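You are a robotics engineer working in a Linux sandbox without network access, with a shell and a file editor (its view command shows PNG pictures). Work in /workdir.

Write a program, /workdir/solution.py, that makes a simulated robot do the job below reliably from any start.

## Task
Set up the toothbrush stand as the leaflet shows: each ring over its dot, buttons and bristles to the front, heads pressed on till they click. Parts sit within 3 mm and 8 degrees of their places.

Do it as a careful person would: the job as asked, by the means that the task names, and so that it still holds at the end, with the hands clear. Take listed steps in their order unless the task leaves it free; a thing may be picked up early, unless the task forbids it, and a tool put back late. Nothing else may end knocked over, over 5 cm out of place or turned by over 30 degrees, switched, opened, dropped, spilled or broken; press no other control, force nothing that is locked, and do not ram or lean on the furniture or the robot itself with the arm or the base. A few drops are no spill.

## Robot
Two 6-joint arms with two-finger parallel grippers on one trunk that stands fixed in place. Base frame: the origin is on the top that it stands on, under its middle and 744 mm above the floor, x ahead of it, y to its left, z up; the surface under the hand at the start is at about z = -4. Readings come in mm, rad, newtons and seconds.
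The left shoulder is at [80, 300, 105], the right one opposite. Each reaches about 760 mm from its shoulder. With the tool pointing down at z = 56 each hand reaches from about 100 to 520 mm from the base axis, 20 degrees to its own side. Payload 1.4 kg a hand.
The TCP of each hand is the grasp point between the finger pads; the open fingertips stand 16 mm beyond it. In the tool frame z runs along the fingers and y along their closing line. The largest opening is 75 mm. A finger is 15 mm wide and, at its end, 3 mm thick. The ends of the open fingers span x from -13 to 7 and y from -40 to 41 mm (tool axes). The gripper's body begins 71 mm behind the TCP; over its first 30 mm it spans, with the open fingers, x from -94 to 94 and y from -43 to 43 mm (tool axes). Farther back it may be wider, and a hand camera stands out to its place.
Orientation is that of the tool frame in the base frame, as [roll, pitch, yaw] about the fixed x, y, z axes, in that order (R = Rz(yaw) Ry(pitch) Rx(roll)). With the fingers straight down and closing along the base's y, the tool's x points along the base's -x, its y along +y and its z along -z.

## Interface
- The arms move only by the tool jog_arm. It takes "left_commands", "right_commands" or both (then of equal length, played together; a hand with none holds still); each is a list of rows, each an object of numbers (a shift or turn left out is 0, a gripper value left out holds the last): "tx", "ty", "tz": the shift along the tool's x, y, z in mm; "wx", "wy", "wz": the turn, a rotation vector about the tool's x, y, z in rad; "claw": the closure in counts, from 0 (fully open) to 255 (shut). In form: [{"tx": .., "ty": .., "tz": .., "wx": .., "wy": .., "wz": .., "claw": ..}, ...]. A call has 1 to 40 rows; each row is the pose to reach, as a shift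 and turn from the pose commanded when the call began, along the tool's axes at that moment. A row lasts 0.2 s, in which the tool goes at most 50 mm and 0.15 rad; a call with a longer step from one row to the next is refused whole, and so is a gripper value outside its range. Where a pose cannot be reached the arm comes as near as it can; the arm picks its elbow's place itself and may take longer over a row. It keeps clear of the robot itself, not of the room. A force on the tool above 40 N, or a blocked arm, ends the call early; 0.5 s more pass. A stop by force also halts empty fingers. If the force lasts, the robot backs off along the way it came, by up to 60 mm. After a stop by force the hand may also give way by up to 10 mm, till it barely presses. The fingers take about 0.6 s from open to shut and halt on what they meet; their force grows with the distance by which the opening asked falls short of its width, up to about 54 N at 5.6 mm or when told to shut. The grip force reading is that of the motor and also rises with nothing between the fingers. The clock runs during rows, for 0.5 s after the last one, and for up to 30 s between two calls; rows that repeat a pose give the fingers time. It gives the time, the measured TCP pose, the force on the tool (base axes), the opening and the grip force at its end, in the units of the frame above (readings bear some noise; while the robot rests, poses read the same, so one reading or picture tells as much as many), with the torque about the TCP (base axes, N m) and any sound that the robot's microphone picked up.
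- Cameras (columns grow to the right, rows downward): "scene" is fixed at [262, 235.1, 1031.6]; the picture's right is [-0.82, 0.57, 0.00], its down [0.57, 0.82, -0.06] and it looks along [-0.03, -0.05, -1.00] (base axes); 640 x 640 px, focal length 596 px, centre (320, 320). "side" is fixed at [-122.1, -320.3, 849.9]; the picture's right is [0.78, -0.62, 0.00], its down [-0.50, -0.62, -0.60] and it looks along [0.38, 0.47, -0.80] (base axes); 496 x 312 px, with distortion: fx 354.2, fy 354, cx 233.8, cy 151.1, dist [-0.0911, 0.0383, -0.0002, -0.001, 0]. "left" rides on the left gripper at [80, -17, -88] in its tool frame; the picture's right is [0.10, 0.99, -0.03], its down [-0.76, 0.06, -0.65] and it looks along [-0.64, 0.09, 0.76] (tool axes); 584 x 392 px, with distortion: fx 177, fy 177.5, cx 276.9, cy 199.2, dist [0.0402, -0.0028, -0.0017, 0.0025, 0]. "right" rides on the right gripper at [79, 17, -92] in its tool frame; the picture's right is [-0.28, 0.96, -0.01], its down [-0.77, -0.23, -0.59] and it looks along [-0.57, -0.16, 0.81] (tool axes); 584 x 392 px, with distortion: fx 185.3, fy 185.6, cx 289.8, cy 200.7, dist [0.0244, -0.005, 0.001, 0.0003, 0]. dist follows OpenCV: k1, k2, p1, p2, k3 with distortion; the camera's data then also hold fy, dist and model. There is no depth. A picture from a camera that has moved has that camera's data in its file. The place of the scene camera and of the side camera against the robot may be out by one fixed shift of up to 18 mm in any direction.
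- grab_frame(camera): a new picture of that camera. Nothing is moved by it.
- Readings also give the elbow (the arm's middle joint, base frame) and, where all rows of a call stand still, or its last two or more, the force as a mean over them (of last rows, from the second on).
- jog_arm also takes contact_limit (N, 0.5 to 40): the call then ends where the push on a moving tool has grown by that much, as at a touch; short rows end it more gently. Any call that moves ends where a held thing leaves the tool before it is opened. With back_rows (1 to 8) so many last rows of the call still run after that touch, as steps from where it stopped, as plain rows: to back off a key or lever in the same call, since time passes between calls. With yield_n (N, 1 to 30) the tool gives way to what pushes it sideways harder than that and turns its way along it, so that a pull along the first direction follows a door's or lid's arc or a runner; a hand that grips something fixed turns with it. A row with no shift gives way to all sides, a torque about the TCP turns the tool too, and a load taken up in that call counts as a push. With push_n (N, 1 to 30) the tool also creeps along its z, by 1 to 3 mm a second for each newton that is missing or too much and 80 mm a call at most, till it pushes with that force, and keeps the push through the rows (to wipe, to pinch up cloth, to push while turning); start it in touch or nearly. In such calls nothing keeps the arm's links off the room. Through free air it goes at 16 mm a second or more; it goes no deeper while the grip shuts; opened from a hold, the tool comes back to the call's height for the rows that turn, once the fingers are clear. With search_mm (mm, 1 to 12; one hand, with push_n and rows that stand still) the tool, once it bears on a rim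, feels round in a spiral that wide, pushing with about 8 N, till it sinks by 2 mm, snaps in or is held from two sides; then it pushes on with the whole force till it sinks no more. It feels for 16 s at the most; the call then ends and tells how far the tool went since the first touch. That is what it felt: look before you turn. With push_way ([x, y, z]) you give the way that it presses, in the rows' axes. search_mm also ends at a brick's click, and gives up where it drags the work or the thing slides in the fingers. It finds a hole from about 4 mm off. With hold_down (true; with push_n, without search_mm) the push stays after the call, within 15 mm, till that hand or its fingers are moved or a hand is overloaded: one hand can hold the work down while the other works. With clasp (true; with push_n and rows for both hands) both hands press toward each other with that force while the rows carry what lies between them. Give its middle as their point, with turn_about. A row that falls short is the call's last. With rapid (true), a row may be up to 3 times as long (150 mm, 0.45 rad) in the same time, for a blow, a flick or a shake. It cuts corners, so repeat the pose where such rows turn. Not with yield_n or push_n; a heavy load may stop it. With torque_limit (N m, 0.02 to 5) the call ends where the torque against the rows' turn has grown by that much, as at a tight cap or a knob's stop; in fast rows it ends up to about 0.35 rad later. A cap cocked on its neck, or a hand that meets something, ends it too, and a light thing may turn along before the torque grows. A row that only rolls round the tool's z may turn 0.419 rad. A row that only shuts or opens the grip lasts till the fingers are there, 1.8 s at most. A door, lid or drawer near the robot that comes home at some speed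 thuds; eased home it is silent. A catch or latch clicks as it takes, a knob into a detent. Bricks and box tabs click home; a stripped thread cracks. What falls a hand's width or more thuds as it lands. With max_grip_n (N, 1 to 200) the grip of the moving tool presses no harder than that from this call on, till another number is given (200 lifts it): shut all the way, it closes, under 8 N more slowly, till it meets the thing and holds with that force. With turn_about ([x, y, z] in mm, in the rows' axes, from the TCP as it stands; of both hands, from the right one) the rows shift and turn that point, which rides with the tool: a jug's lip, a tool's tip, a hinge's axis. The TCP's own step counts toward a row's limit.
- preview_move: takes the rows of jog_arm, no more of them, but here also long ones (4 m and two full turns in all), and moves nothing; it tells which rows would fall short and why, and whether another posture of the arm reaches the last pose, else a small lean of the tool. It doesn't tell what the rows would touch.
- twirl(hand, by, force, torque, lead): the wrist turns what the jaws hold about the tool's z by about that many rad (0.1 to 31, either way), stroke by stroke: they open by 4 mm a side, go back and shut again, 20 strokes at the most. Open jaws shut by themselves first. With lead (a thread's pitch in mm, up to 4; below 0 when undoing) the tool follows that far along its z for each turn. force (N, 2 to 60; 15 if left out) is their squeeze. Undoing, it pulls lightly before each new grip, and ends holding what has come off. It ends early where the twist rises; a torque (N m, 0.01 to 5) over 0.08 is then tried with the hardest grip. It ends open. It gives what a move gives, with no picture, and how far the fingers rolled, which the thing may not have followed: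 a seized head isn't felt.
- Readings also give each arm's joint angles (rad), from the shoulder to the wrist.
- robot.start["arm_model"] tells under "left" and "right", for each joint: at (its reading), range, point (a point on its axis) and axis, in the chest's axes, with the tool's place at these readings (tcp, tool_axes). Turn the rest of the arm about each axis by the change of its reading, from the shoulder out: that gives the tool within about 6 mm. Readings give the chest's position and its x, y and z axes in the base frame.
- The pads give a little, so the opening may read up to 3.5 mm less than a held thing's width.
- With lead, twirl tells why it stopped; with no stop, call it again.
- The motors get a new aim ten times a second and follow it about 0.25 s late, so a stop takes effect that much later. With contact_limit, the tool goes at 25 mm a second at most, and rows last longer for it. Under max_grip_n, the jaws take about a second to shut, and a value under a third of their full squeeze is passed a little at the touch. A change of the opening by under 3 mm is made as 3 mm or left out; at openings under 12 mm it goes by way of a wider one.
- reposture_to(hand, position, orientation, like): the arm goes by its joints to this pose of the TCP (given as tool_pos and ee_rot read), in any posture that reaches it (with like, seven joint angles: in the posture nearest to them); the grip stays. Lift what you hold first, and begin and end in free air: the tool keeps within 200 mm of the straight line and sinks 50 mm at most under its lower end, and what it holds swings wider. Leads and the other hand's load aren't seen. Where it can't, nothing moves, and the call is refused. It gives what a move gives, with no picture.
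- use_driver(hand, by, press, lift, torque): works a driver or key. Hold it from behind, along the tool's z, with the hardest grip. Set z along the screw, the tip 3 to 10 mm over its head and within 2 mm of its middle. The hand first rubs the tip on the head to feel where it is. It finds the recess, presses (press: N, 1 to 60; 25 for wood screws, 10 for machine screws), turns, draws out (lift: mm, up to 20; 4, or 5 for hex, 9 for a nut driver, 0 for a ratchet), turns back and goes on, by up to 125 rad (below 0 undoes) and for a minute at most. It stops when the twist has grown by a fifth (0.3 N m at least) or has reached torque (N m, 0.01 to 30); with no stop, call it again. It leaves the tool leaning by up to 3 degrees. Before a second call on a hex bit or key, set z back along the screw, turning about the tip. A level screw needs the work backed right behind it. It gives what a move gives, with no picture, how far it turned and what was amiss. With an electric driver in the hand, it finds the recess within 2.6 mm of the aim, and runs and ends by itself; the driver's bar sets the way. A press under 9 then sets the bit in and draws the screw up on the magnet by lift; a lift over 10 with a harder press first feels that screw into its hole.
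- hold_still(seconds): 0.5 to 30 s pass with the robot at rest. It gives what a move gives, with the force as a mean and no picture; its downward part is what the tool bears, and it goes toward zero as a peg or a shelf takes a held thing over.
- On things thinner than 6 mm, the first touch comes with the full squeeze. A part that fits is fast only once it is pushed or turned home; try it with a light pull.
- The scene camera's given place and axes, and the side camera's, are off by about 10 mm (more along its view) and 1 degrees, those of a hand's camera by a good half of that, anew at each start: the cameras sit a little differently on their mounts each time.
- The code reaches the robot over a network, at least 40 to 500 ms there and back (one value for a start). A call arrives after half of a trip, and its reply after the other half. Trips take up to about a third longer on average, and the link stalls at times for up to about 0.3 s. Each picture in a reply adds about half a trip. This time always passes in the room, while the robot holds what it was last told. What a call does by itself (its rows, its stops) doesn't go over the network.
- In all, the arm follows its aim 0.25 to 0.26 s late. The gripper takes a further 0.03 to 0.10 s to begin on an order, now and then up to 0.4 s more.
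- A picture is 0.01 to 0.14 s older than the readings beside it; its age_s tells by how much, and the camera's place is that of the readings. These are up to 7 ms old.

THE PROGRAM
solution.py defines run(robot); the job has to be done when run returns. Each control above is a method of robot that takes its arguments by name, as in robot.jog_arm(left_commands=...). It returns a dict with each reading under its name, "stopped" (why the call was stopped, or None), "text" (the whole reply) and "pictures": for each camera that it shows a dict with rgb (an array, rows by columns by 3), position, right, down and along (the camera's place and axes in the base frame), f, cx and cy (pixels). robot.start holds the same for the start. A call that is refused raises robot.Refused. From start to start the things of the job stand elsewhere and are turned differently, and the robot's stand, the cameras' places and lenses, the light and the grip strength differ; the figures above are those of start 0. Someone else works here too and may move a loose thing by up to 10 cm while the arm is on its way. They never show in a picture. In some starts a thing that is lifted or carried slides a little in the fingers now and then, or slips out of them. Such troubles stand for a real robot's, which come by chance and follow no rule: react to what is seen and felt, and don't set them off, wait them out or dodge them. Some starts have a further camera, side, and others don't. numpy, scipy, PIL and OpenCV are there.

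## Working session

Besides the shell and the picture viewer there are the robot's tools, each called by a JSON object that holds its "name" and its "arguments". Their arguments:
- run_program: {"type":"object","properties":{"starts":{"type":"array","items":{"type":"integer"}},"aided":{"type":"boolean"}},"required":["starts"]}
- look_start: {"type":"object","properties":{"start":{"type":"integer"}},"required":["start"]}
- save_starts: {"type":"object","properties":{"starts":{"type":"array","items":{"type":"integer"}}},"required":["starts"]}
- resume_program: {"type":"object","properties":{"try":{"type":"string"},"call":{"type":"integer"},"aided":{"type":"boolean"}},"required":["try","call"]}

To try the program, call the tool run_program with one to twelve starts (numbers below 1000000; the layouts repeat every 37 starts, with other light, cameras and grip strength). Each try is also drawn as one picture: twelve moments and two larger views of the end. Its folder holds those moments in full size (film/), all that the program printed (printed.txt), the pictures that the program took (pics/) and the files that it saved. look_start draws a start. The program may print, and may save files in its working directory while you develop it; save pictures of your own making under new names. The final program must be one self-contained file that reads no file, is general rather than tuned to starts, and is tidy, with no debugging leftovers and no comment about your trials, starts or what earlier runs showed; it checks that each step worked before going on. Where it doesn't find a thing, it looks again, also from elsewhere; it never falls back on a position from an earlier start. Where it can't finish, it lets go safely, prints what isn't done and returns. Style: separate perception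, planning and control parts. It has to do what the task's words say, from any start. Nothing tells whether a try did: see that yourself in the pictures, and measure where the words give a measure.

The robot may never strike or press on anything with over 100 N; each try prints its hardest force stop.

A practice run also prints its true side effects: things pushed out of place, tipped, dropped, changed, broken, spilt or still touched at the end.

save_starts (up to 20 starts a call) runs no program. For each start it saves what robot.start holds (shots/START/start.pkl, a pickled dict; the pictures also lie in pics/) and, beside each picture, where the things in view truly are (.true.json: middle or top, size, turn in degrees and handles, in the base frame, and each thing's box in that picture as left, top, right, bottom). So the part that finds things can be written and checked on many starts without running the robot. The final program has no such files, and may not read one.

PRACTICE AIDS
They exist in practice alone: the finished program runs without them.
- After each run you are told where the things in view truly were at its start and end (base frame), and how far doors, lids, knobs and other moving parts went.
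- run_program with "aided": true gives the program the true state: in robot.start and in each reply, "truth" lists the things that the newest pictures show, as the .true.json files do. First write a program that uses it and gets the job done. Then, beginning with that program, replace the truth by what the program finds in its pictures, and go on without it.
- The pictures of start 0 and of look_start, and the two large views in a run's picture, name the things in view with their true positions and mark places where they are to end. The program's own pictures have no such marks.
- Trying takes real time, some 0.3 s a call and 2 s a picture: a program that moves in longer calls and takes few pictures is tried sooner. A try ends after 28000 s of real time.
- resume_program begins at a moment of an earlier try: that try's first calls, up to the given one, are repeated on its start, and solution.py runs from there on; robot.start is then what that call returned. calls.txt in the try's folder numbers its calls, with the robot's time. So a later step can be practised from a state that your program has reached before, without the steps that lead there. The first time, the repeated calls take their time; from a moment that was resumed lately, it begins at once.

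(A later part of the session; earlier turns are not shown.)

```bash
cd /workdir && ls && wc -l src/*.py dev/*.py; tail -3 /tmp/mem.txt
```

```text
dev
pics
runs
shots
solution.py
src
start0
   204 src/00_base.py
   150 src/05_things.py
    84 src/10_robot_shape.py
   265 src/20_camera.py
    77 src/21_colour.py
    88 src/22_edges.py
   267 src/24_find.py
   115 src/26_scene.py
   167 src/30_plan.py
   137 src/32_grips.py
   218 src/50_arm.py
   128 src/60_scout.py
   122 src/70_job.py
    67 dev/ba.py
    26 dev/collect.py
    21 dev/common.py
     8 dev/ed.py
    40 dev/fiterr.py
    20 dev/geo0.py
    66 dev/harness.py
    79 dev/kin.py
   136 dev/lib.py
     3 dev/stub.py
     7 dev/t1.py
    11 dev/t10.py
    14 dev/t11.py
    14 dev/t12.py
    46 dev/t13.py
    15 dev/t14.py
     8 dev/t15.py
     7 dev/t16.py
     9 dev/t17.py
    21 dev/t18.py
    10 dev/t19.py
    20 dev/t2.py
    10 dev/t20.py
     5 dev/t21.py
    15 dev/t22.py
    16 dev/t23.py
    17 dev/t24.py
     7 dev/t25.py
     8 dev/t26.py
    15 dev/t27.py
     8 dev/t28.py
    15 dev/t29.py
    17 dev/t3.py
    27 dev/t30.py
    13 dev/t31.py
    13 dev/t32.py
    15 dev/t33.py
    15 dev/t34.py
     8 dev/t35.py
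    12 dev/t36.py
    33 dev/t37.py
     5 dev/t38.py
     6 dev/t39.py
    11 dev/t4.py
     4 dev/t40.py
    13 dev/t41.py
    15 dev/t42.py
    10 dev/t5.py
     7 dev/t6.py
     4 dev/t7.py
     8 dev/t8.py
    20 dev/t9.py
    17 dev/trace.py
  3059 total
0
311
0
```

```bash
cd /workdir && cat src/00_base.py src/05_things.py src/10_robot_shape.py
```

```text
"""Sets up the toothbrush stand: handles, rings, heads, covers and cups, in the leaflet's order.

Lengths are in mm and angles in rad. A pose is a 4x4 matrix in the base frame.
"""
import copy
import functools
import itertools
from dataclasses import dataclass, replace

import cv2
import numpy as np
from scipy import ndimage, stats
from scipy.linalg import block_diag
from scipy.sparse import coo_matrix
from scipy.sparse.csgraph import connected_components, dijkstra
from scipy.spatial import ConvexHull
from scipy.spatial.transform import Rotation

HANDS = ("left", "right")
UP = np.array([0.0, 0.0, 1.0])


class Trouble(Exception):
    """A step did not work out."""


# ======================================================================================
# Geometry
# ======================================================================================

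def axis_turn(axis, angle):
    """Rotation matrices about a coordinate axis; the angle may be an array."""
    angle = np.asarray(angle, float)
    i, j = (axis + 1) % 3, (axis + 2) % 3
    out = np.zeros(angle.shape + (3, 3))
    out[..., axis, axis] = 1
    out[..., i, i] = out[..., j, j] = np.cos(angle)
    out[..., j, i] = np.sin(angle)
    out[..., i, j] = -np.sin(angle)
    return out


def rot_x(angle):
    return axis_turn(0, angle)


def rot_y(angle):
    return axis_turn(1, angle)


def rot_z(angle):
    return axis_turn(2, angle)


def rot_exp(vector):
    return Rotation.from_rotvec(np.array(vector, float)).as_matrix()


def rot_log(matrix):
    return Rotation.from_matrix(matrix).as_rotvec()


def make_pose(rotation=np.eye(3), position=(0, 0, 0)):
    rotation, position = np.asarray(rotation), np.asarray(position, float)
    out = np.zeros(np.broadcast_shapes(rotation.shape[:-2], position.shape[:-1]) + (4, 4))
    out[..., :3, :3], out[..., :3, 3], out[..., 3, 3] = rotation, position, 1
    return out


def invert(pose):
    return np.linalg.inv(pose)


def apply(pose, points):
    return np.asarray(points, float) @ pose[:3, :3].T + pose[:3, 3]


def apply_all(poses, points):
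    """A cloud of points under each of several poses."""
    return np.float32(points) @ np.float32(poses[:, :3, :3]).swapaxes(1, 2) + np.float32(poses[:, None, :3, 3])


def unapply(pose, points):
    return (np.asarray(points, float) - pose[:3, 3]) @ pose[:3, :3]


def shifted(pose, shift):
    return make_pose(pose[..., :3, :3], pose[..., :3, 3] + shift)


def turned_about(point, vector):
    """The motion that turns by a rotation vector about a point."""
    rotation = rot_exp(vector)
    return make_pose(rotation, point - rotation @ point)


def blend(first, second, shares):
    """Poses on the straight way between two poses."""
    shares = np.asarray(shares, float)[:, None]
    turn = rot_log(first[:3, :3].T @ second[:3, :3])
    return make_pose(first[:3, :3] @ rot_exp(shares * turn),
                     first[:3, 3] + shares * (second[:3, 3] - first[:3, 3]))


def norm(vectors):
    return np.linalg.norm(vectors, axis=-1)


def unit(vectors):
    return vectors / np.maximum(norm(vectors), 1e-9)[..., None]


def wrap(angle):
    return (angle + np.pi) % (2 * np.pi) - np.pi


def heading(vector):
    return np.arctan2(vector[..., 1], vector[..., 0])


def swing(source, target):
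    """The shortest rotation vector that takes one direction to another."""
    cross = np.cross(source, target)
    return unit(cross) * np.arctan2(norm(cross), np.dot(source, target))


def circle(radius, height, angles):
    return np.stack(np.broadcast_arrays(radius * np.cos(angles), radius * np.sin(angles), height), -1)


def around(count):
    return (np.arange(count) + 0.5) * 2 * np.pi / count


class Kinematics:
    """One arm as its motors see it: base yaw, three pitch joints, wrist yaw and roll."""

    LINK_MASSES = (1.5, 1.0, 0.5, 1.0)

    def __init__(self, start, hand):
        model = start["arm_model"][hand]
        chest = np.array(start["chest position"])
        points, at = np.array(model["point"]) + chest, model["at"]
        forearm = points[4] - points[3]
        side_axis = np.array(model["axis"][5])
        wrist = points[5] + side_axis * ((points[6] - points[5]) @ side_axis)
        self.base = np.array([points[0, 0], points[0, 1], points[1, 2]])
        self.lengths = (norm((points[1] - points[0])[:2]), norm(points[3] - points[1]),
                        norm(forearm), norm(wrist - points[4]))
        self.bend = at[1] + at[3] - np.arctan2(norm(forearm[:2]), forearm[2])
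        self.tip = np.array(model["tool_axes"]) @ (np.array(model["tcp"]) + chest - wrist)
        ranges = np.array(model["range"])
        self.limits = np.array([sorted(ranges[0] * np.sign(model["axis"][0][2])), ranges[1], ranges[3],
                                ranges[4], ranges[5] - np.pi / 2, ranges[6]])

    def frames(self, q):
        """A point on each joint's axis, the axes and the tool's pose."""
        q = np.moveaxis(np.asarray(q, float), -1, 0)
        yaw = rot_z(q[0])
        shoulder = self.base + yaw[..., 0] * self.lengths[0]
        elbow = shoulder + (yaw @ rot_y(q[1]))[..., 2] * self.lengths[1]
        knuckle = elbow + (yaw @ rot_y(q[1] + q[2] - self.bend))[..., 2] * self.lengths[2]
        pitch = yaw @ rot_y(q[1] + q[2] + q[3])
        wrist = knuckle + pitch[..., 2] * self.lengths[3]
        tool = pitch @ rot_x(q[4]) @ rot_z(q[5])
        points = np.stack([np.broadcast_to(self.base, wrist.shape), shoulder, elbow, knuckle, wrist, wrist], -2)
        axes = np.stack([yaw[..., 2], yaw[..., 1], yaw[..., 1], yaw[..., 1], pitch[..., 0], tool[..., 2]], -2)
        return points, axes, make_pose(tool, wrist + tool @ self.tip)

    def pose(self, q):
        return self.frames(q)[2]

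    def solve(self, pose):
        """Joint angles for tool poses; NaN where they are out of reach."""
        offset, upper, fore, link = self.lengths
        wrist = pose[..., :3, 3] - pose[..., :3, :3] @ self.tip - self.base
        yaw = heading(wrist)
        local = rot_z(-yaw) @ pose[..., :3, :3]
        side = -np.arcsin(np.clip(local[..., 1, 2], -1, 1))
        pitch = np.arctan2(local[..., 0, 2], local[..., 2, 2]) % (2 * np.pi)
        roll = heading((rot_x(-side) @ rot_y(-pitch) @ local)[..., 0])
        out = norm(wrist[..., :2]) - offset - link * np.sin(pitch)
        up = wrist[..., 2] - link * np.cos(pitch)
        cosine = (out ** 2 + up ** 2 - upper ** 2 - fore ** 2) / (2 * upper * fore)
        fold = np.arccos(np.where(abs(cosine) < 1, cosine, np.nan))
        lift = np.arctan2(out, up) - np.arctan2(fore * np.sin(fold), upper + fore * cosine)
        return np.stack([yaw, lift, fold + self.bend, pitch - lift - fold - self.bend, side, roll], -1)

    def slack(self, q):
        """How far postures are from a joint limit, from full stretch, and from the wrist being over the foot."""
        room = np.minimum(q - self.limits[:, 0], self.limits[:, 1] - q).min(-1)
        out = self.lengths[0] + np.sin(np.cumsum(q[..., 1:4], -1) - [0, self.bend, 0]) @ self.lengths[1:]
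        return np.nan_to_num(np.min([room, q[..., 2] - self.bend - 0.25, (out - 35) / 200], 0), nan=-1.0)

    def gravity(self, q):
        """Rough torques of the arm's own weight on its joints, in N m."""
        points, axes, tool = self.frames(q)
        centres = [(points[1] + points[2]) / 2, (points[2] + points[3]) / 2,
                   (points[3] + 3 * points[4]) / 4, points[4] + tool[:3, :3] @ [6, 0, 52]]
        torques = np.zeros(6)
        for last, mass, centre in zip((2, 3, 4, 6), self.LINK_MASSES, centres):
            moments = np.cross(centre - points[:last], -9.81e-3 * mass * UP)
            torques[:last] += (axes[:last] * moments).sum(1)
        return torques


# ======================================================================================
# The things of the job, at their nominal size
# ======================================================================================

class Shape:
    """A rigid thing, as creases that can show as edges and as a stack of thin discs.

    A crease is a point, a tangent and the normals of the two faces that meet there.
    A disc is a centre, an axis, a radius, the slope of its rim and half its thickness.
    """

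    def __init__(self, scale):
        self.scale = scale
        self.creases = np.zeros((0, 4, 3))
        self.marks = np.zeros((0, 4, 3))
        self.discs = np.zeros((0, 9))

    def middle(self):
        return UP * self.creases[:, 0, 2].max() / 2

    def add_wall(self, profile, centres, angles, pose=np.eye(4)):
        """Adds the creases of a profile of (radius, height) that is swept around some centres."""
        profile = self.scale * np.array(profile, float)
        steps = np.diff(np.vstack([profile[0] * [0, 1], profile, profile[-1] * [0, 1]]), axis=0)
        normals = unit(steps[:, ::-1] * [1, -1])
        for corner, below, above in zip(profile, normals, normals[1:]):
            rows = np.stack([self.scale * centres + circle(*corner, angles), circle(1, 0, angles + np.pi / 2),
                             circle(*below, angles), circle(*above, angles)], 1) @ pose[:3, :3].T
            rows[:, 0] += pose[:3, 3]
            self.creases = np.vstack([self.creases, rows])

    def add_round(self, profile, rotation=np.eye(3), position=(0, 0, 0)):
        pose = make_pose(rotation, self.scale * np.array(position))
        self.add_wall(profile, 0, around(int(10 + 2 * max(radius for radius, _ in profile))), pose)
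        for low, high in itertools.pairwise(self.scale * np.array(profile, float)):
            count = int(np.ceil((high[1] - low[1]) / 2.5))
            for share in (np.arange(count) + 0.5) / max(count, 1):
                radius, height = low + share * (high - low)
                disc = np.r_[apply(pose, height * UP), pose[:3, 2], radius, np.divide(*(high - low)),
                             (high[1] - low[1]) / count / 2]
                self.discs = np.vstack([self.discs, disc])

    def add_mark(self, points, tangents, normals):
        """Adds the border of a painted patch."""
        rows = np.stack(np.broadcast_arrays(self.scale * points, tangents, 0 * points, normals), 1)
        self.marks = np.vstack([self.marks, rows])

    def outline(self, eye, marks=True):
        """Points of the edges that an eye can see, each with the direction out of the thing."""
        creases = np.vstack([self.creases, self.marks]) if marks else self.creases
        sight = eye - creases[:, 0]
        first, second = ((creases[:, 2:] * sight[:, None]).sum(2) > 0.02 * norm(sight)[:, None]).T
        outward = unit(np.cross(creases[:, 1], sight)) * np.where(second, 1, -1)[:, None]
        points, directions = [creases[first != second, 0]], [outward[first != second]]
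        centres, axes, radii, slopes, _ = np.hsplit(self.discs, [3, 6, 7, 8])
        rise = ((eye - centres) * axes).sum(1, keepdims=True)
        level = eye - centres - rise * axes
        cosine = (radii + slopes * rise) / np.maximum(norm(level), 1e-6)[:, None]
        grazed = abs(cosine[:, 0]) < 1
        for side in (-1, 1):
            radial = cosine * unit(level) + side * np.sqrt(abs(1 - cosine ** 2)) * np.cross(axes, unit(level))
            points.append((centres + radii * radial)[grazed])
            directions.append(unit(radial - slopes * axes)[grazed])
        points, directions = np.vstack(points), np.vstack(directions)
        seen = ~self.hides(eye, points + 0.6 * directions, 0.0, behind=not marks)
        return points[seen], directions[seen]

    def hides(self, eye, points, margin, behind=False):
        """Which lines of sight pass through the thing, before their points or also behind them."""
        centres, axes, (radii, slopes, halves) = self.discs[:, :3] - eye, self.discs[:, 3:6], self.discs[:, 6:].T
        rays = unit(points - eye)
        climb, height, ahead = rays @ axes.T + 1e-9, (centres * axes).sum(1), rays @ centres.T
        nearest = (ahead - climb * height) / np.maximum(1 - climb ** 2, 1e-9)
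        nearest = np.clip(nearest, height / climb - halves / abs(climb), height / climb + halves / abs(climb))
        radial = nearest ** 2 - 2 * nearest * ahead + (centres ** 2).sum(1) - (nearest * climb - height) ** 2
        inside = radial < (radii + slopes * (nearest * climb - height) + margin) ** 2
        return (inside & (nearest > 0) & (behind | (nearest < norm(points - eye)[:, None]))).any(1)

    def rims(self, count=12):
        """Points around each disc."""
        centres, axes, radii = self.discs[:, None, :3], self.discs[:, None, 3:6], self.discs[:, None, 6:7]
        sideways, angles = np.array([0.0, 1.0, 0.0]), around(count)[:, None]
        return centres + radii * (np.cos(angles) * sideways + np.sin(angles) * np.cross(axes, sideways))


@dataclass(frozen=True)
class Kind:
    """A sort of part. Its frame has its origin under its foot, z up and x to its front."""
    name: str
    profile: tuple
    plainest: float
    keyed: bool = False
    reversible: bool = False
    taper: float = 0.0

    @property
    def radius(self):
        return max(radius for radius, _ in self.profile)


HANDLE = Kind("handle", ((12.0, 0), (13.6, 2), (13.6, 98), (11.0, 125), (4.3, 125), (4.3, 142), (1.3, 147),
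                         (1.3, 153.5)), 110, keyed=True)
RING = Kind("ring", ((9.3, 0), (10.4, 1.2), (10.4, 7.8), (9.3, 9)), 8, reversible=True)
HEAD = Kind("head", ((7.7, 0), (7.4, 22), (3.5, 47), (3.3, 62)), 66, keyed=True)
COVER = Kind("cover", ((11.6, 0), (11.6, 26.8), (11.0, 27.8)), 26)
CUP = Kind("cup", ((21.6, 0), (27.1, 77.5)), 60, taper=0.071)
BRUSH, BRUSH_HEIGHT = ((5.0, -4), (6.3, -3), (6.3, 2.1), (5.6, 2.1), (5.6, 8.8)), 67.5
CIRCLE_MARKS = {RING: ((5.1, 9, 1), (5.1, 0, -1)), COVER: ((11.5, 27.3, 1), (11.5, 27.3, -1)), CUP: ((24.9, 77.5, 1),)}
PANEL_HEIGHTS, PANEL_ANGLE = (36, 103), 0.645

PLATE, PLATE_CORNER, PLATE_TOP = ((28, 0), (28, 15), (26, 18)), (22, 134), 18
DOTS, DOT_RADIUS = np.array([(30, 56 * k, PLATE_TOP) for k in (-1, 0, 1)]), 10.3
SOCKETS, SOCKET_SIZE = np.array([(-10.5, 56 * k, PLATE_TOP) for k in (-1, 0, 1)]), (18.5, 22)
CUP_SEATS, CUP_SEAT_SIZE = np.array([(0, 126 * k, PLATE_TOP) for k in (-1, 1)]), (27.5, 8)


@functools.cache
def part_shape(kind, scale):
    shape = Shape(scale)
    shape.add_round(kind.profile)
    if kind is HEAD:
        shape.add_round(BRUSH, rot_y(np.pi / 2), BRUSH_HEIGHT * UP)
    for radius, height, facing in CIRCLE_MARKS.get(kind, ()):
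        angles = around(int(10 + 2 * radius))
        shape.add_mark(circle(radius, height, angles), circle(facing, 0, angles + np.pi / 2), facing * UP)
    if kind is HANDLE:
        arc = np.linspace(-0.8, 0.8, 7) * PANEL_ANGLE
        for side, height in zip((-1, 1), PANEL_HEIGHTS):
            shape.add_mark(circle(kind.radius, np.linspace(*PANEL_HEIGHTS, 24)[1:-1], side * PANEL_ANGLE),
                           side * UP, circle(1, 0, side * PANEL_ANGLE))
            shape.add_mark(circle(kind.radius, height, arc), circle(-side, 0, arc + np.pi / 2), circle(1, 0, arc))
    return shape


@functools.cache
def stand_shape(scale):
    shape = Shape(scale)
    angles = around(32)
    signs = np.sign(circle(1, 0, angles))
    along = np.linspace(-0.97, 0.97, 40)
    centres = np.vstack([signs] + [np.c_[0 * along + side, along, 0 * along] for side in (1, -1)]
                        + [np.c_[along, 0 * along + side, 0 * along][::3] for side in (1, -1)])
    turns = np.r_[angles, np.repeat([0, np.pi], 40), np.repeat([np.pi / 2, -np.pi / 2], 14)]
    shape.add_wall(PLATE, centres * np.r_[PLATE_CORNER, 0], turns)
    for dot in DOTS:
        shape.add_mark(dot + circle(DOT_RADIUS, 0, angles), circle(1, 0, angles + np.pi / 2), UP)
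    return shape


class Hull:
    """A convex piece of the robot."""

    def __init__(self, corners):
        self.corners = np.array(corners, float)
        self.faces = ConvexHull(self.corners)
        ends = self.corners[self.faces.simplices]
        self.rim = np.unique(np.linspace(ends, np.roll(ends, 1, 1), 5).reshape(-1, 3).round(3), axis=0)

    @classmethod
    def box(cls, xs, ys, zs):
        return cls(list(itertools.product(xs, ys, zs)))

    @classmethod
    def loft(cls, *sections):
        """The hull of rectangles, each given by its x range, y range and z."""
        return cls([(x, y, z) for xs, ys, z in sections for x in xs for y in ys])

    @functools.cache
    def skin(self, spacing, padding):
        """Points all over the surface, some way out from it."""
        points = []
        for (first, *rest), plane in zip(self.corners[self.faces.simplices], self.faces.equations):
            shares = np.linspace(0, 1, int(2 * norm(rest - first).max() / spacing) + 2)
            shares = np.array([pair for pair in itertools.product(shares, shares) if sum(pair) < 1.001])
            points.append(first + shares @ (rest - first) + padding * plane[:3])
        points = np.vstack(points)
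        points = points[np.argsort(-norm(points - self.corners.mean(0)))]
        return points[np.unique(np.floor(points / spacing), axis=0, return_index=True)[1]]


class ArmShape:
    """The room that an arm takes up."""

    FINGER = (((-3, 5), 3, 16), ((-30, 6), 7.5, -9), ((-54, 6), 17, -30), ((-96, 6), 26, -48), ((-96, 6), 27, -66))
    PALM, NECK = Hull.box((-96, 8), (-44, 44), (-95, -63)), Hull.box((-76, -12), (-32, 32), (-200, -92))
    LINK_WIDTHS = ((36, 44), (34, 36), (34, 36))
    SKINS = ((4, 0), (7, 0), (9, 1)) * 2 + ((11, 2), (8, 3), (8, 3), (11, 2)) + ((18, 6),) * 3

    def __init__(self, kinematics, mount):
        self.kinematics = kinematics
        self.fingers = [(side, Hull.loft(*[(xs, (0, side * thick), z) for xs, thick, z in sections]))
                        for side in (-1, 1) for sections in (self.FINGER[:2], self.FINGER[1:3], self.FINGER[2:])]
        housing = apply(mount, Hull.box((-15, 15), (-12, 22), (-34, 0)).corners)
        strut = Hull.box((-7, 7), (-7, 7), (-7, 7)).corners
        self.camera = (Hull(housing), Hull(np.vstack([strut + housing.mean(0), strut + [-15, 0, -125]])))
        self.links = [Hull.box((-thick, thick), (-wide, wide), (-thick, length + thick))
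                      for (thick, wide), length in zip(self.LINK_WIDTHS, kinematics.lengths[1:])]

    def hand(self, tool, opening):
        """The gripper's hulls, each with its pose."""
        return ([(hull, tool @ make_pose(position=(0, side * opening / 2, 0))) for side, hull in self.fingers]
                + [(self.PALM, tool)])

    def limbs(self, joints):
        points, axes, _ = self.kinematics.frames(joints)
        pieces = []
        for k, hull in enumerate(self.links, 1):
            along, across = unit(points[..., k + 1, :] - points[..., k, :]), axes[..., k, :]
            pieces.append((hull, make_pose(np.stack([np.cross(across, along), across, along], -1), points[..., k, :])))
        return pieces

    def whole(self, joints, tool, opening):
        return self.hand(tool, opening) + [(hull, tool) for hull in (*self.camera, self.NECK)] + self.limbs(joints)

    def skin(self, joints, tools, opening):
        """For several postures, points on the hand and on the rest of the arm beyond the shoulder."""
        pieces = self.whole(joints, tools, opening)
        clouds = [hull.skin(*fineness) for (hull, _), fineness in zip(pieces, self.SKINS)]
        clouds[-3] = clouds[-3][clouds[-3][:, 2] > 130]
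        clouds = [apply_all(poses, cloud) for (_, poses), cloud in zip(pieces, clouds)]
        return np.concatenate(clouds[:-4], 1), np.concatenate(clouds[-4:], 1)

    def gap_to_links(self, joints, points):
        """For several postures, how far points keep from the upper arm and the forearm."""
        ends = np.float32(self.kinematics.frames(joints)[0][:, None])
        gaps = []
        for k in (1, 2):
            offsets, link = points - ends[:, :, k], ends[:, :, k + 1] - ends[:, :, k]
            shares = np.clip((offsets * link).sum(2) / (link ** 2).sum(2), 0, 1)
            gaps.append(norm(offsets - shares[..., None] * link).min(1) - max(self.LINK_WIDTHS[k - 1]))
        return np.minimum(*gaps)
```

```bash
cd /workdir && cat src/20_camera.py src/21_colour.py src/22_edges.py
```

```text
# ======================================================================================
# Perception: cameras and their calibration
# ======================================================================================

class View:
    """A picture with the lens and the pose of the camera that took it."""

    def __init__(self, name, picture):
        self.name = name
        self.rgb = np.ascontiguousarray(picture["rgb"], dtype=np.uint8)
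        self.focal = np.array([picture["f"], picture.get("fy", picture["f"])], float)
        self.centre = np.array([picture["cx"], picture["cy"]], float) - 0.5
        self.distortion = np.array(picture.get("dist", np.zeros(5)), float)
        axes = np.array([picture["right"], picture["down"], picture["along"]]).T
        self.pose = make_pose(Rotation.from_matrix(axes).as_matrix(), picture["position"])
        self.size = np.array(self.rgb.shape[1::-1])
        self.blocked = np.zeros(self.rgb.shape[:2], bool)
        self.posture = self.tool = self.opening = self.tints = None
        self.doubt = 0.6

    @property
    def eye(self):
        return self.pose[:3, 3]

    def project(self, points):
        local = unapply(self.pose, points)
        flat = local[..., :2] / np.maximum(local[..., 2:], 1e-3)
        widest = 0.65 * norm(self.size / self.focal)
        flat = flat * np.minimum(1, widest / np.maximum(norm(flat), 1e-9))[..., None]
        x, y = flat[..., 0], flat[..., 1]
        k1, k2, p1, p2, k3 = self.distortion
        r = x * x + y * y
        gain = 1 + r * (k1 + r * (k2 + r * k3))
        bent = np.stack([x * gain + 2 * p1 * x * y + p2 * (r + 2 * x * x),
                         y * gain + p1 * (r + 2 * y * y) + 2 * p2 * x * y], -1)
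        return bent * self.focal + self.centre

    def straighten(self, pixels):
        """Pixels as coordinates on the undistorted plane at unit depth."""
        bent = (np.asarray(pixels, float).reshape(-1, 1, 2) - self.centre) / self.focal
        stop = (cv2.TERM_CRITERIA_COUNT, 20, 0)
        return cv2.undistortPointsIter(bent, np.eye(3), self.distortion, None, None, stop)[:, 0]

    def rays(self, pixels):
        flat = self.straighten(pixels)
        return unit(np.c_[flat, np.ones(len(flat))]) @ self.pose[:3, :3].T

    def on_level(self, pixels, height):
        rays = self.rays(pixels)
        return self.eye + rays * ((height - self.eye[2]) / np.minimum(rays[:, 2:], -1e-3))

    def shows(self, pixels, margin=2):
        """Which pixels lie inside the picture and clear of the robot."""
        inside = ((pixels >= margin) & (pixels <= self.size - 1 - margin)).all(-1)
        return inside & ~self.lookup(self.blocked, pixels)

    def lookup(self, image, pixels):
        index = np.clip(np.rint(pixels), 0, self.size - 1).astype(int)
        return image[index[..., 1], index[..., 0]]

    @staticmethod
    def sample(image, pixels, method=cv2.INTER_CUBIC):
        """Values between pixels, for a two-dimensional array of places."""
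        return cv2.remap(image, pixels.astype(np.float32), None, method, borderMode=cv2.BORDER_REPLICATE)

    def levels(self):
        """The picture with its shadows stretched, for finding edges."""
        return 22 * np.sqrt(self.rgb.astype(np.float32) + 12)

    def outline_mask(self, clouds):
        """The pixels inside the convex outline of any of some clouds of points."""
        mask = np.zeros(self.rgb.shape[:2], np.uint8)
        for points in clouds:
            ahead = points[unapply(self.pose, points)[:, 2] > 8]
            if len(ahead) > 2:
                cv2.fillConvexPoly(mask, cv2.convexHull(np.rint(self.project(ahead)).astype(np.int32)), 1)
        return mask > 0

    def block(self, clouds, margin):
        self.blocked = ndimage.binary_dilation(self.outline_mask(clouds), iterations=margin)

    def pixel_size(self, point):
        return max(unapply(self.pose, point)[2], 20.0) / self.focal[0]


@dataclass
class Posture:
    """Joint readings, and how far the commands pull ahead of them."""
    joints: np.ndarray
    pull: np.ndarray


class ArmCalibration:
    """Where an arm's fingers and camera truly are for given joint readings.

    The values are the joints' offsets, their sag per N m, their backlash, the error of the
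    camera's mount and that of the arm's foot. Readings are taken to be about right in the home pose.
    """

    EXPECTED = np.r_[np.zeros(6), 1e-3 * np.array([0, 1.0, 1.4, 4, 15, 0, -2.7, -0.6, -0.5, -0.5, -1.1, -1.2]),
                     np.zeros(10), -0.017, 0]
    SPREAD = np.r_[1e-3 * np.array([7, 9, 11, 40, 35, 50, 0.01, 0.4, 1, 3, 6, 1, 0.7, 0.3, 0.3, 0.4, 0.6, 0.5]),
                   6, 6, 11, 0.012, 0.012, 0.012, 2, 2, 1.5, 0.003, 0.005, 0.001]
    SCATTER = 1e-3 * np.array([1.2, 0.6, 0.7, 1.2, 1.2, 1.2])
    HOME = (338, 0, 18)
    REST_PULL = 1e-3 * np.array([0, -1, 1, -2, 0, 0])

    def __init__(self, kinematics, mount):
        self.kinematics = kinematics
        self.stated_mount = mount
        self.values = self.EXPECTED.copy()
        self.levelling = np.eye(4)
        self.home = kinematics.solve(make_pose(rot_y(np.pi), kinematics.base + self.HOME))
        points, axes, tool = kinematics.frames(self.home)
        self.home_slopes = np.cross(axes, tool[:3, 3] - points).T

    @property
    def mount(self):
        return self.stated_mount @ make_pose(rot_exp(self.values[21:24]), self.values[18:21])

    @property
    def sag(self):
        return self.values[6:12]

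    @property
    def foot(self):
        read, true = self.kinematics.pose([self.home, self.home + self.values[:6]])[:, :3, 3]
        tilt = turned_about(self.kinematics.base, self.values[27:30])
        return self.levelling @ shifted(tilt, self.values[24:27] + read - true)

    def joint_terms(self, posture):
        side = np.clip((posture.pull - self.REST_PULL) / 0.004, -1, 1)
        return np.hstack([np.eye(6), np.diag(self.kinematics.gravity(posture.joints)), np.diag(side)])

    def true_joints(self, posture):
        return posture.joints + self.joint_terms(posture) @ self.values[:18]

    def tool_at(self, joints):
        return self.foot @ self.kinematics.pose(joints)

    def joints_for(self, tool):
        return self.kinematics.solve(invert(self.foot) @ tool)

    def camera_with_slopes(self, posture, scatter):
        """The camera's pose, and its shift and turn per calibration value and per joint."""
        points, axes, flange = self.kinematics.frames(self.true_joints(posture) + scatter)
        camera = self.foot @ flange @ self.mount
        eye, rotation = camera[:3, 3], camera[:3, :3]
        by_joint = np.vstack([np.cross(axes, eye - points).T, axes.T])
        by_foot = np.eye(6)
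        by_foot[:3, 3:] = np.cross(np.eye(3), eye - self.kinematics.base).T
        by_value = np.hstack([by_joint @ self.joint_terms(posture), np.kron(np.eye(2), rotation), by_foot])
        by_value[:3, :6] -= self.home_slopes
        return camera, by_value, by_joint


def match_features(views):
    """Picture features, as rows of view index and undistorted place, and pairs that look alike."""
    sift = cv2.SIFT_create(nfeatures=900, contrastThreshold=0.02, enable_precise_upscale=True)
    features, looks = [], []
    for index, view in enumerate(views):
        free = cv2.erode((~view.blocked).astype(np.uint8), np.ones((11, 11)))
        keys, look = sift.detectAndCompute(cv2.cvtColor(view.rgb, cv2.COLOR_RGB2GRAY), free)
        if len(keys) > 10:
            features.append(np.c_[np.full(len(keys), index), view.straighten([key.pt for key in keys])])
            looks.append(np.sqrt(look / look.sum(1, keepdims=True)))
    firsts = np.cumsum([0] + [len(look) for look in looks])
    pairs = []
    for i, j in itertools.combinations(range(len(looks)), 2):
        likeness = looks[i] @ looks[j].T
        rows, best = np.arange(len(likeness)), likeness.argmax(1)
        top = likeness[rows, best]
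        mutual = top >= likeness.max(0)[best]
        likeness[rows, best] = 0
        good = mutual & (1 - top < 0.45 * (1 - likeness.max(1)))
        pairs.append(np.c_[rows[good] + firsts[i], best[good] + firsts[j]])
    return np.vstack(features), np.vstack(pairs)


def link_tracks(views, features, pairs, tolerance):
    """Landmarks from those pairs whose rays meet; returns sightings, their landmarks and the places."""
    owner = features[:, 0].astype(int)
    poses = np.array([view.pose for view in views])[owner]
    eyes = poses[:, :3, 3]
    rays = unit(np.einsum("nij,nj->ni", poses[:, :3, :3], np.c_[features[:, 1:], np.ones(len(owner))]))
    a, b = pairs.T
    baseline = unit(eyes[b] - eyes[a])
    miss = abs((unit(np.cross(baseline, rays[a])) * rays[b]).sum(1))
    converge = ((rays[a] - rays[b]) * baseline).sum(1) > -tolerance
    a, b = pairs[(miss < tolerance) & converge].T
    count, track = connected_components(coo_matrix((np.ones(len(a)), (a, b)), (len(owner),) * 2), False)
    across = np.eye(3) - rays[:, :, None] * rays[:, None, :]
    normal, right = np.zeros((count, 3, 3)), np.zeros((count, 3))
    np.add.at(normal, track, across)
    np.add.at(right, track, np.einsum("nij,nj->ni", across, eyes))
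    places = np.linalg.solve(normal + 1e-9 * np.eye(3), right[..., None])[..., 0]
    sizes = np.bincount(track)
    agrees = norm(unit(places[track] - eyes) - rays) < 2 * tolerance
    sound = (np.bincount(track, agrees) >= np.maximum(3, 0.7 * sizes))
    sound &= np.linalg.eigvalsh(normal)[:, 0] > 0.003 * sizes
    keep = sound[track] & agrees & (norm(places[track] - eyes) > 60)
    used, track = np.unique(track[keep], return_inverse=True)
    return features[keep], track, places[used]


def adjust_bundle(views, calibrations, sightings, track, places, scatter, first_width):
    """Fits calibration values, each picture's joint scatter and the landmarks to the sightings."""
    owner, count, marks = sightings[:, 0].astype(int), len(views), len(places)
    size = len(ArmCalibration.EXPECTED)
    focal = np.array([view.focal[0] for view in views])[owner, None]
    prior = 1 / np.r_[np.tile(ArmCalibration.SPREAD, 2), np.tile(ArmCalibration.SCATTER, count)] ** 2
    for width in np.maximum(first_width * 0.7 ** np.arange(14), 0.5):
        chain = np.zeros((6 * count, len(prior)))
        for i, view in enumerate(views):
            view.pose, by_value, by_joint = calibrations[view.name].camera_with_slopes(view.posture, scatter[i])
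            first = size * HANDS.index(view.name)
            chain[6 * i:6 * i + 6, first:first + size] = by_value
            chain[6 * i:6 * i + 6, 2 * size + 6 * i:2 * size + 6 * i + 6] = by_joint
        poses = np.array([view.pose for view in views])[owner]
        offsets = places[track] - poses[:, :3, 3]
        local = np.einsum("nji,nj->ni", poses[:, :3, :3], offsets)
        depth = np.maximum(local[:, 2:], 20)
        errors = (local[:, :2] / depth - sightings[:, 1:]) * focal
        weights = 1 / (1 + (norm(errors) / width) ** 2) / max(width, 0.6) ** 2
        lens = np.concatenate([np.broadcast_to(np.eye(2), (len(local), 2, 2)), -(local[:, :2] / depth)[..., None]], 2)
        by_place = (lens * (focal / depth)[..., None]) @ poses[:, :3, :3].transpose(0, 2, 1)
        slopes = np.concatenate([-by_place, np.cross(by_place, offsets[:, None]), by_place], 2)
        blocks = slopes.transpose(0, 2, 1) @ slopes * weights[:, None, None]
        pulls = np.einsum("nki,nk,n->ni", slopes, errors, weights)
        own, mixed = np.zeros((count, 6, 6)), np.zeros((count, marks, 6, 3))
        mark_blocks = np.tile(1e-5 * np.eye(3), (marks, 1, 1))
        view_pull, mark_pull = np.zeros((count, 6)), np.zeros((marks, 3))
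        np.add.at(own, owner, blocks[:, :6, :6])
        np.add.at(mixed, (owner, track), blocks[:, :6, 6:])
        np.add.at(mark_blocks, track, blocks[:, 6:, 6:])
        np.add.at(view_pull, owner, pulls[:, :6])
        np.add.at(mark_pull, track, pulls[:, 6:])
        mark_inverse = np.linalg.inv(mark_blocks)
        scaled = (mixed @ mark_inverse).transpose(0, 2, 1, 3).reshape(6 * count, -1)
        mixed = mixed.transpose(0, 2, 1, 3).reshape(6 * count, -1)
        reduced = block_diag(*own) - scaled @ mixed.T
        strain = np.concatenate([calibrations[hand].values - ArmCalibration.EXPECTED for hand in HANDS]
                                + [scatter.ravel()])
        step = -np.linalg.solve(chain.T @ reduced @ chain + np.diag(prior),
                                chain.T @ (view_pull.ravel() - scaled @ mark_pull.ravel()) + prior * strain)
        mark_pull += (mixed.T @ (chain @ step)).reshape(-1, 3)
        places -= np.einsum("nij,nj->ni", mark_inverse, mark_pull)
        for k, hand in enumerate(HANDS):
            calibrations[hand].values += step[k * size:(k + 1) * size]
        scatter += step[2 * size:].reshape(-1, 6)
    return norm(errors)


def calibrate_arms(views, calibrations):
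    """Calibrates both arms from hand pictures of the still scene; returns the sound landmarks."""
    features, pairs = match_features(views)
    scatter = np.zeros((len(views), 6))
    for tolerance, width in ((0.07, 10.0), (0.012, 2.0), (0.006, 0.5)):
        sightings, track, places = link_tracks(views, features, pairs, tolerance)
        errors = adjust_bundle(views, calibrations, sightings, track, places, scatter, width)
    debug("calibration", len(places), len(errors), np.median(errors), scatter.std(0) * 1e3)
    return places[np.bincount(track, errors < 0.8) >= 4]


# ======================================================================================
# Perception: colours
# ======================================================================================

def tint(rgb):
    """Colours as log red over green, log blue over green, and a tenth of the log brightness."""
    red, green, blue = np.moveaxis(np.log(np.asarray(rgb, np.float32) + 3), -1, 0)
    return np.stack([red - green, blue - green, 0.1 * green], -1)


class Palette:
    """The colours of the scene as tints against white; the grey fingers tell each camera's white."""

    DOT_COLOURS = ("pink", "teal", "yellow")
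    STRESS = np.array([1, 1, 2.5], np.float32)
    FINGER = (0.07, -0.08, -0.137)
    USUAL = {"pink": (0.52, 0.18, -0.05), "teal": (-0.8, 0.02, -0.04), "yellow": (0.15, -1.0, -0.01),
             "blue": (-0.3, 0.24, -0.09), "mint": (-0.12, -0.17, -0.05), "white": (0.04, -0.04, -0.02),
             "dark": (0.04, -0.04, -0.17), "board": (0.2, -0.15, -0.05), "table": (0.13, -0.3, -0.01)}

    def __init__(self, views, shapes):
        self.colours = {name: np.array(value, np.float32) for name, value in self.USUAL.items()}
        self.white = {}
        for hand in HANDS:
            greys = []
            for view in (view for view in views if view.name == hand):
                fingers = shapes[hand].hand(view.tool, view.opening)[:6]
                mask = view.outline_mask([apply(pose, hull.rim) for hull, pose in fingers])
                greys.append(np.median(tint(view.rgb[ndimage.binary_erosion(mask, iterations=8)]), 0))
            self.white[hand] = (np.median(greys, 0) - self.FINGER).astype(np.float32)

    def balance(self, view):
        view.tints = tint(cv2.GaussianBlur(view.rgb, (0, 0), 0.6)) - self.white[view.name]

    def likeness(self, name, tints):
        """From 0 to 1: how much nearer tints are to one colour than to any other."""
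        own = self.colours[name]
        rivals = np.array([value for other, value in self.colours.items() if other != name])
        gaps = own - rivals
        leads = (tints @ gaps.T - ((own + rivals) / 2 * gaps).sum(1)) / (gaps ** 2).sum(1)
        return np.clip(0.5 + 2.5 * leads.min(-1), 0, 1)

    def contrast(self, name, inside, outside):
        """From 0 to 1: how well the step from a background to a patch leads toward a colour.

        The colour may be seen in plain light, or in shade and tinged by the board.
        """
        step, best = (inside - outside) * self.STRESS, 0
        for light in (0, self.colours["board"] * np.float32([0.6, 0.6, 0.7])):
            way = (self.colours[name] + light - outside) * self.STRESS
            length = (way ** 2).sum(-1) + 0.003
            progress = (step * way).sum(-1) / length
            stray = ((step - progress[..., None] * way) ** 2 / self.STRESS).sum(-1)
            straight = np.exp(-0.5 * stray / (0.002 + 0.12 * length * progress ** 2))
            best = np.maximum(best, np.clip(np.minimum(progress / 0.5, 2.6 - progress), 0, 1) * straight)
        return best


def level_grid(low, high, step, height):
    """A grid of points on a level, indexed by x and y."""
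    x, y = np.meshgrid(np.arange(low[0], high[0], step), np.arange(low[1], high[1], step), indexing="ij")
    return np.stack([x, y, np.full(x.shape, height)], -1).astype(float)


def common_tints(views, points):
    """The median tint that the pictures show at each point of a grid, and how many show it."""
    layers = np.full((len(views),) + points.shape, np.inf, np.float32)
    for layer, view in zip(layers, views):
        pixels, sight = view.project(points), view.eye - points
        seen = view.shows(pixels) & (sight[..., 2] > 0.25 * norm(sight)) & (norm(sight) < 3 * view.focal[0])
        layer[seen] = view.sample(view.tints, pixels, cv2.INTER_LINEAR)[seen]
    counts = np.isfinite(layers[..., 0]).sum(0)
    layers.sort(0)
    middle = [np.take_along_axis(layers, index[None, ..., None], 0)[0] for index in ((counts - 1) // 2, counts // 2)]
    return np.nan_to_num((middle[0] + middle[1]) / 2, posinf=0.0), counts


# ======================================================================================
# Perception: fitting outlines to the edges in pictures
# ======================================================================================

def find_edges(view, points, outward, reach):
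    """Looks across projected outline points for the nearest strong edge.

    Returns how many pixels outward each edge lies, the directions of the search and a weight for each.
    """
    pixels = view.project(points)
    along = unit(view.project(points + 0.1 * np.cross(unit(points - view.eye), outward)) - pixels)
    across = along[:, ::-1] * [1, -1]
    steps = np.arange(-np.ceil(2 * reach) - 2, np.ceil(2 * reach) + 3) / 2
    line = pixels[:, None] + steps[:, None] * across[:, None]
    strips = view.sample(view.levels, np.hstack([line + side * along[:, None] for side in (-0.8, 0, 0.8)]))
    profile = strips.reshape(len(points), 3, len(steps), 3).mean(1)
    slope = norm(profile[:, 2:] - profile[:, :-2])
    before, here, after, steps = slope[:, :-2], slope[:, 1:-1], slope[:, 2:], steps[2:-2]
    score = np.sqrt(here) * ((here >= before) & (here > after)) * np.exp(-0.5 * (steps / reach) ** 2)
    pick = np.arange(len(points)), score.argmax(1)
    before, here, after = before[pick], here[pick], after[pick]
    offset = steps[pick[1]] + np.clip(0.25 * (after - before) / np.maximum(2 * here - before - after, 1e-6), -0.3, 0.3)
    return offset, across, (score[pick] > 0) * np.clip((here - 4) / 12, 0, 1)


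def open_to_view(view, points, others):
    """Which points the picture shows, clear of the robot and of other things."""
    seen = view.shows(view.project(points)) & (unapply(view.pose, points)[..., 2] > 20)
    for other in others:
        if seen.any():
            seen[seen] = ~other.hides(view.eye, points[seen])
    return seen


@dataclass
class Fit:
    """A fitted pose, the growth in size, the share of the outline that lies on edges, and the share in view."""
    pose: np.ndarray
    growth: float
    support: float
    seen: float


def fit_outline(shape, pose, views, freedom, others=(), reach=4.0, pivot=None, growth=0.0):
    """Moves a shape until its outline lies on the pictures' edges.

    The columns of freedom are the likely errors of the pose: shifts and turns about the pivot.
    Each picture may be out by a small shift of its own, and all edges by a common swell.
    """
    pivot = apply(pose, shape.middle) if pivot is None else pivot
    size = freedom.shape[1]
    values = np.zeros(size + 2 + 2 * len(views))

    def current():
        motion = freedom @ values[:size]
        return shifted(turned_about(pivot, motion[3:]) @ pose, motion[:3]), pivot + motion[:3], 1 + growth * values[size]

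    for span in np.maximum(reach * 0.72 ** np.arange(8), 1.5):
        moved, centre, grown = current()
        normal, pull = np.eye(len(values)), -values.copy()
        on_edge = in_view = best_share = 0.0
        for k, view in enumerate(views):
            points, outward = shape.outline(unapply(moved, view.eye))
            points, outward = apply(moved, grown * points), outward @ moved[:3, :3].T
            seen = open_to_view(view, points, others)
            if seen.sum() < 5:
                continue
            points, outward, pixel = points[seen], outward[seen], view.pixel_size(centre)
            offsets, across, weights = find_edges(view, points, outward, span)
            gradient = ((view.project(points[:, None] + 0.1 * np.eye(3)) - view.project(points)[:, None])
                        * across[:, None]).sum(2) / 0.1
            slopes = np.zeros((len(points), len(values)))
            slopes[:, :size] = np.hstack([gradient, np.cross(points - centre, gradient)]) @ freedom
            slopes[:, size] = growth * (gradient * (points - moved[:3, 3])).sum(1)
            slopes[:, size + 1] = 0.2
            slopes[:, size + 2 + 2 * k:size + 4 + 2 * k] = across * view.doubt / pixel
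            errors = offsets - slopes[:, size + 1:] @ values[size + 1:]
            worth = min(1.0, 1.2 / pixel) ** 2
            on_edge += worth * ((weights > 0.15) & (abs(errors) < max(0.8, 0.7 / pixel))).sum()
            in_view, best_share = in_view + worth * len(points), max(best_share, seen.mean())
            weights = worth * weights / (1 + (errors / (0.35 * span)) ** 2) / 0.8 ** 2
            normal += slopes.T @ (slopes * weights[:, None])
            pull += slopes.T @ (weights * errors)
        values += np.linalg.solve(normal, pull)
    moved, _, grown = current()
    return Fit(moved, grown, on_edge / max(in_view, 1e-6), best_share)
```

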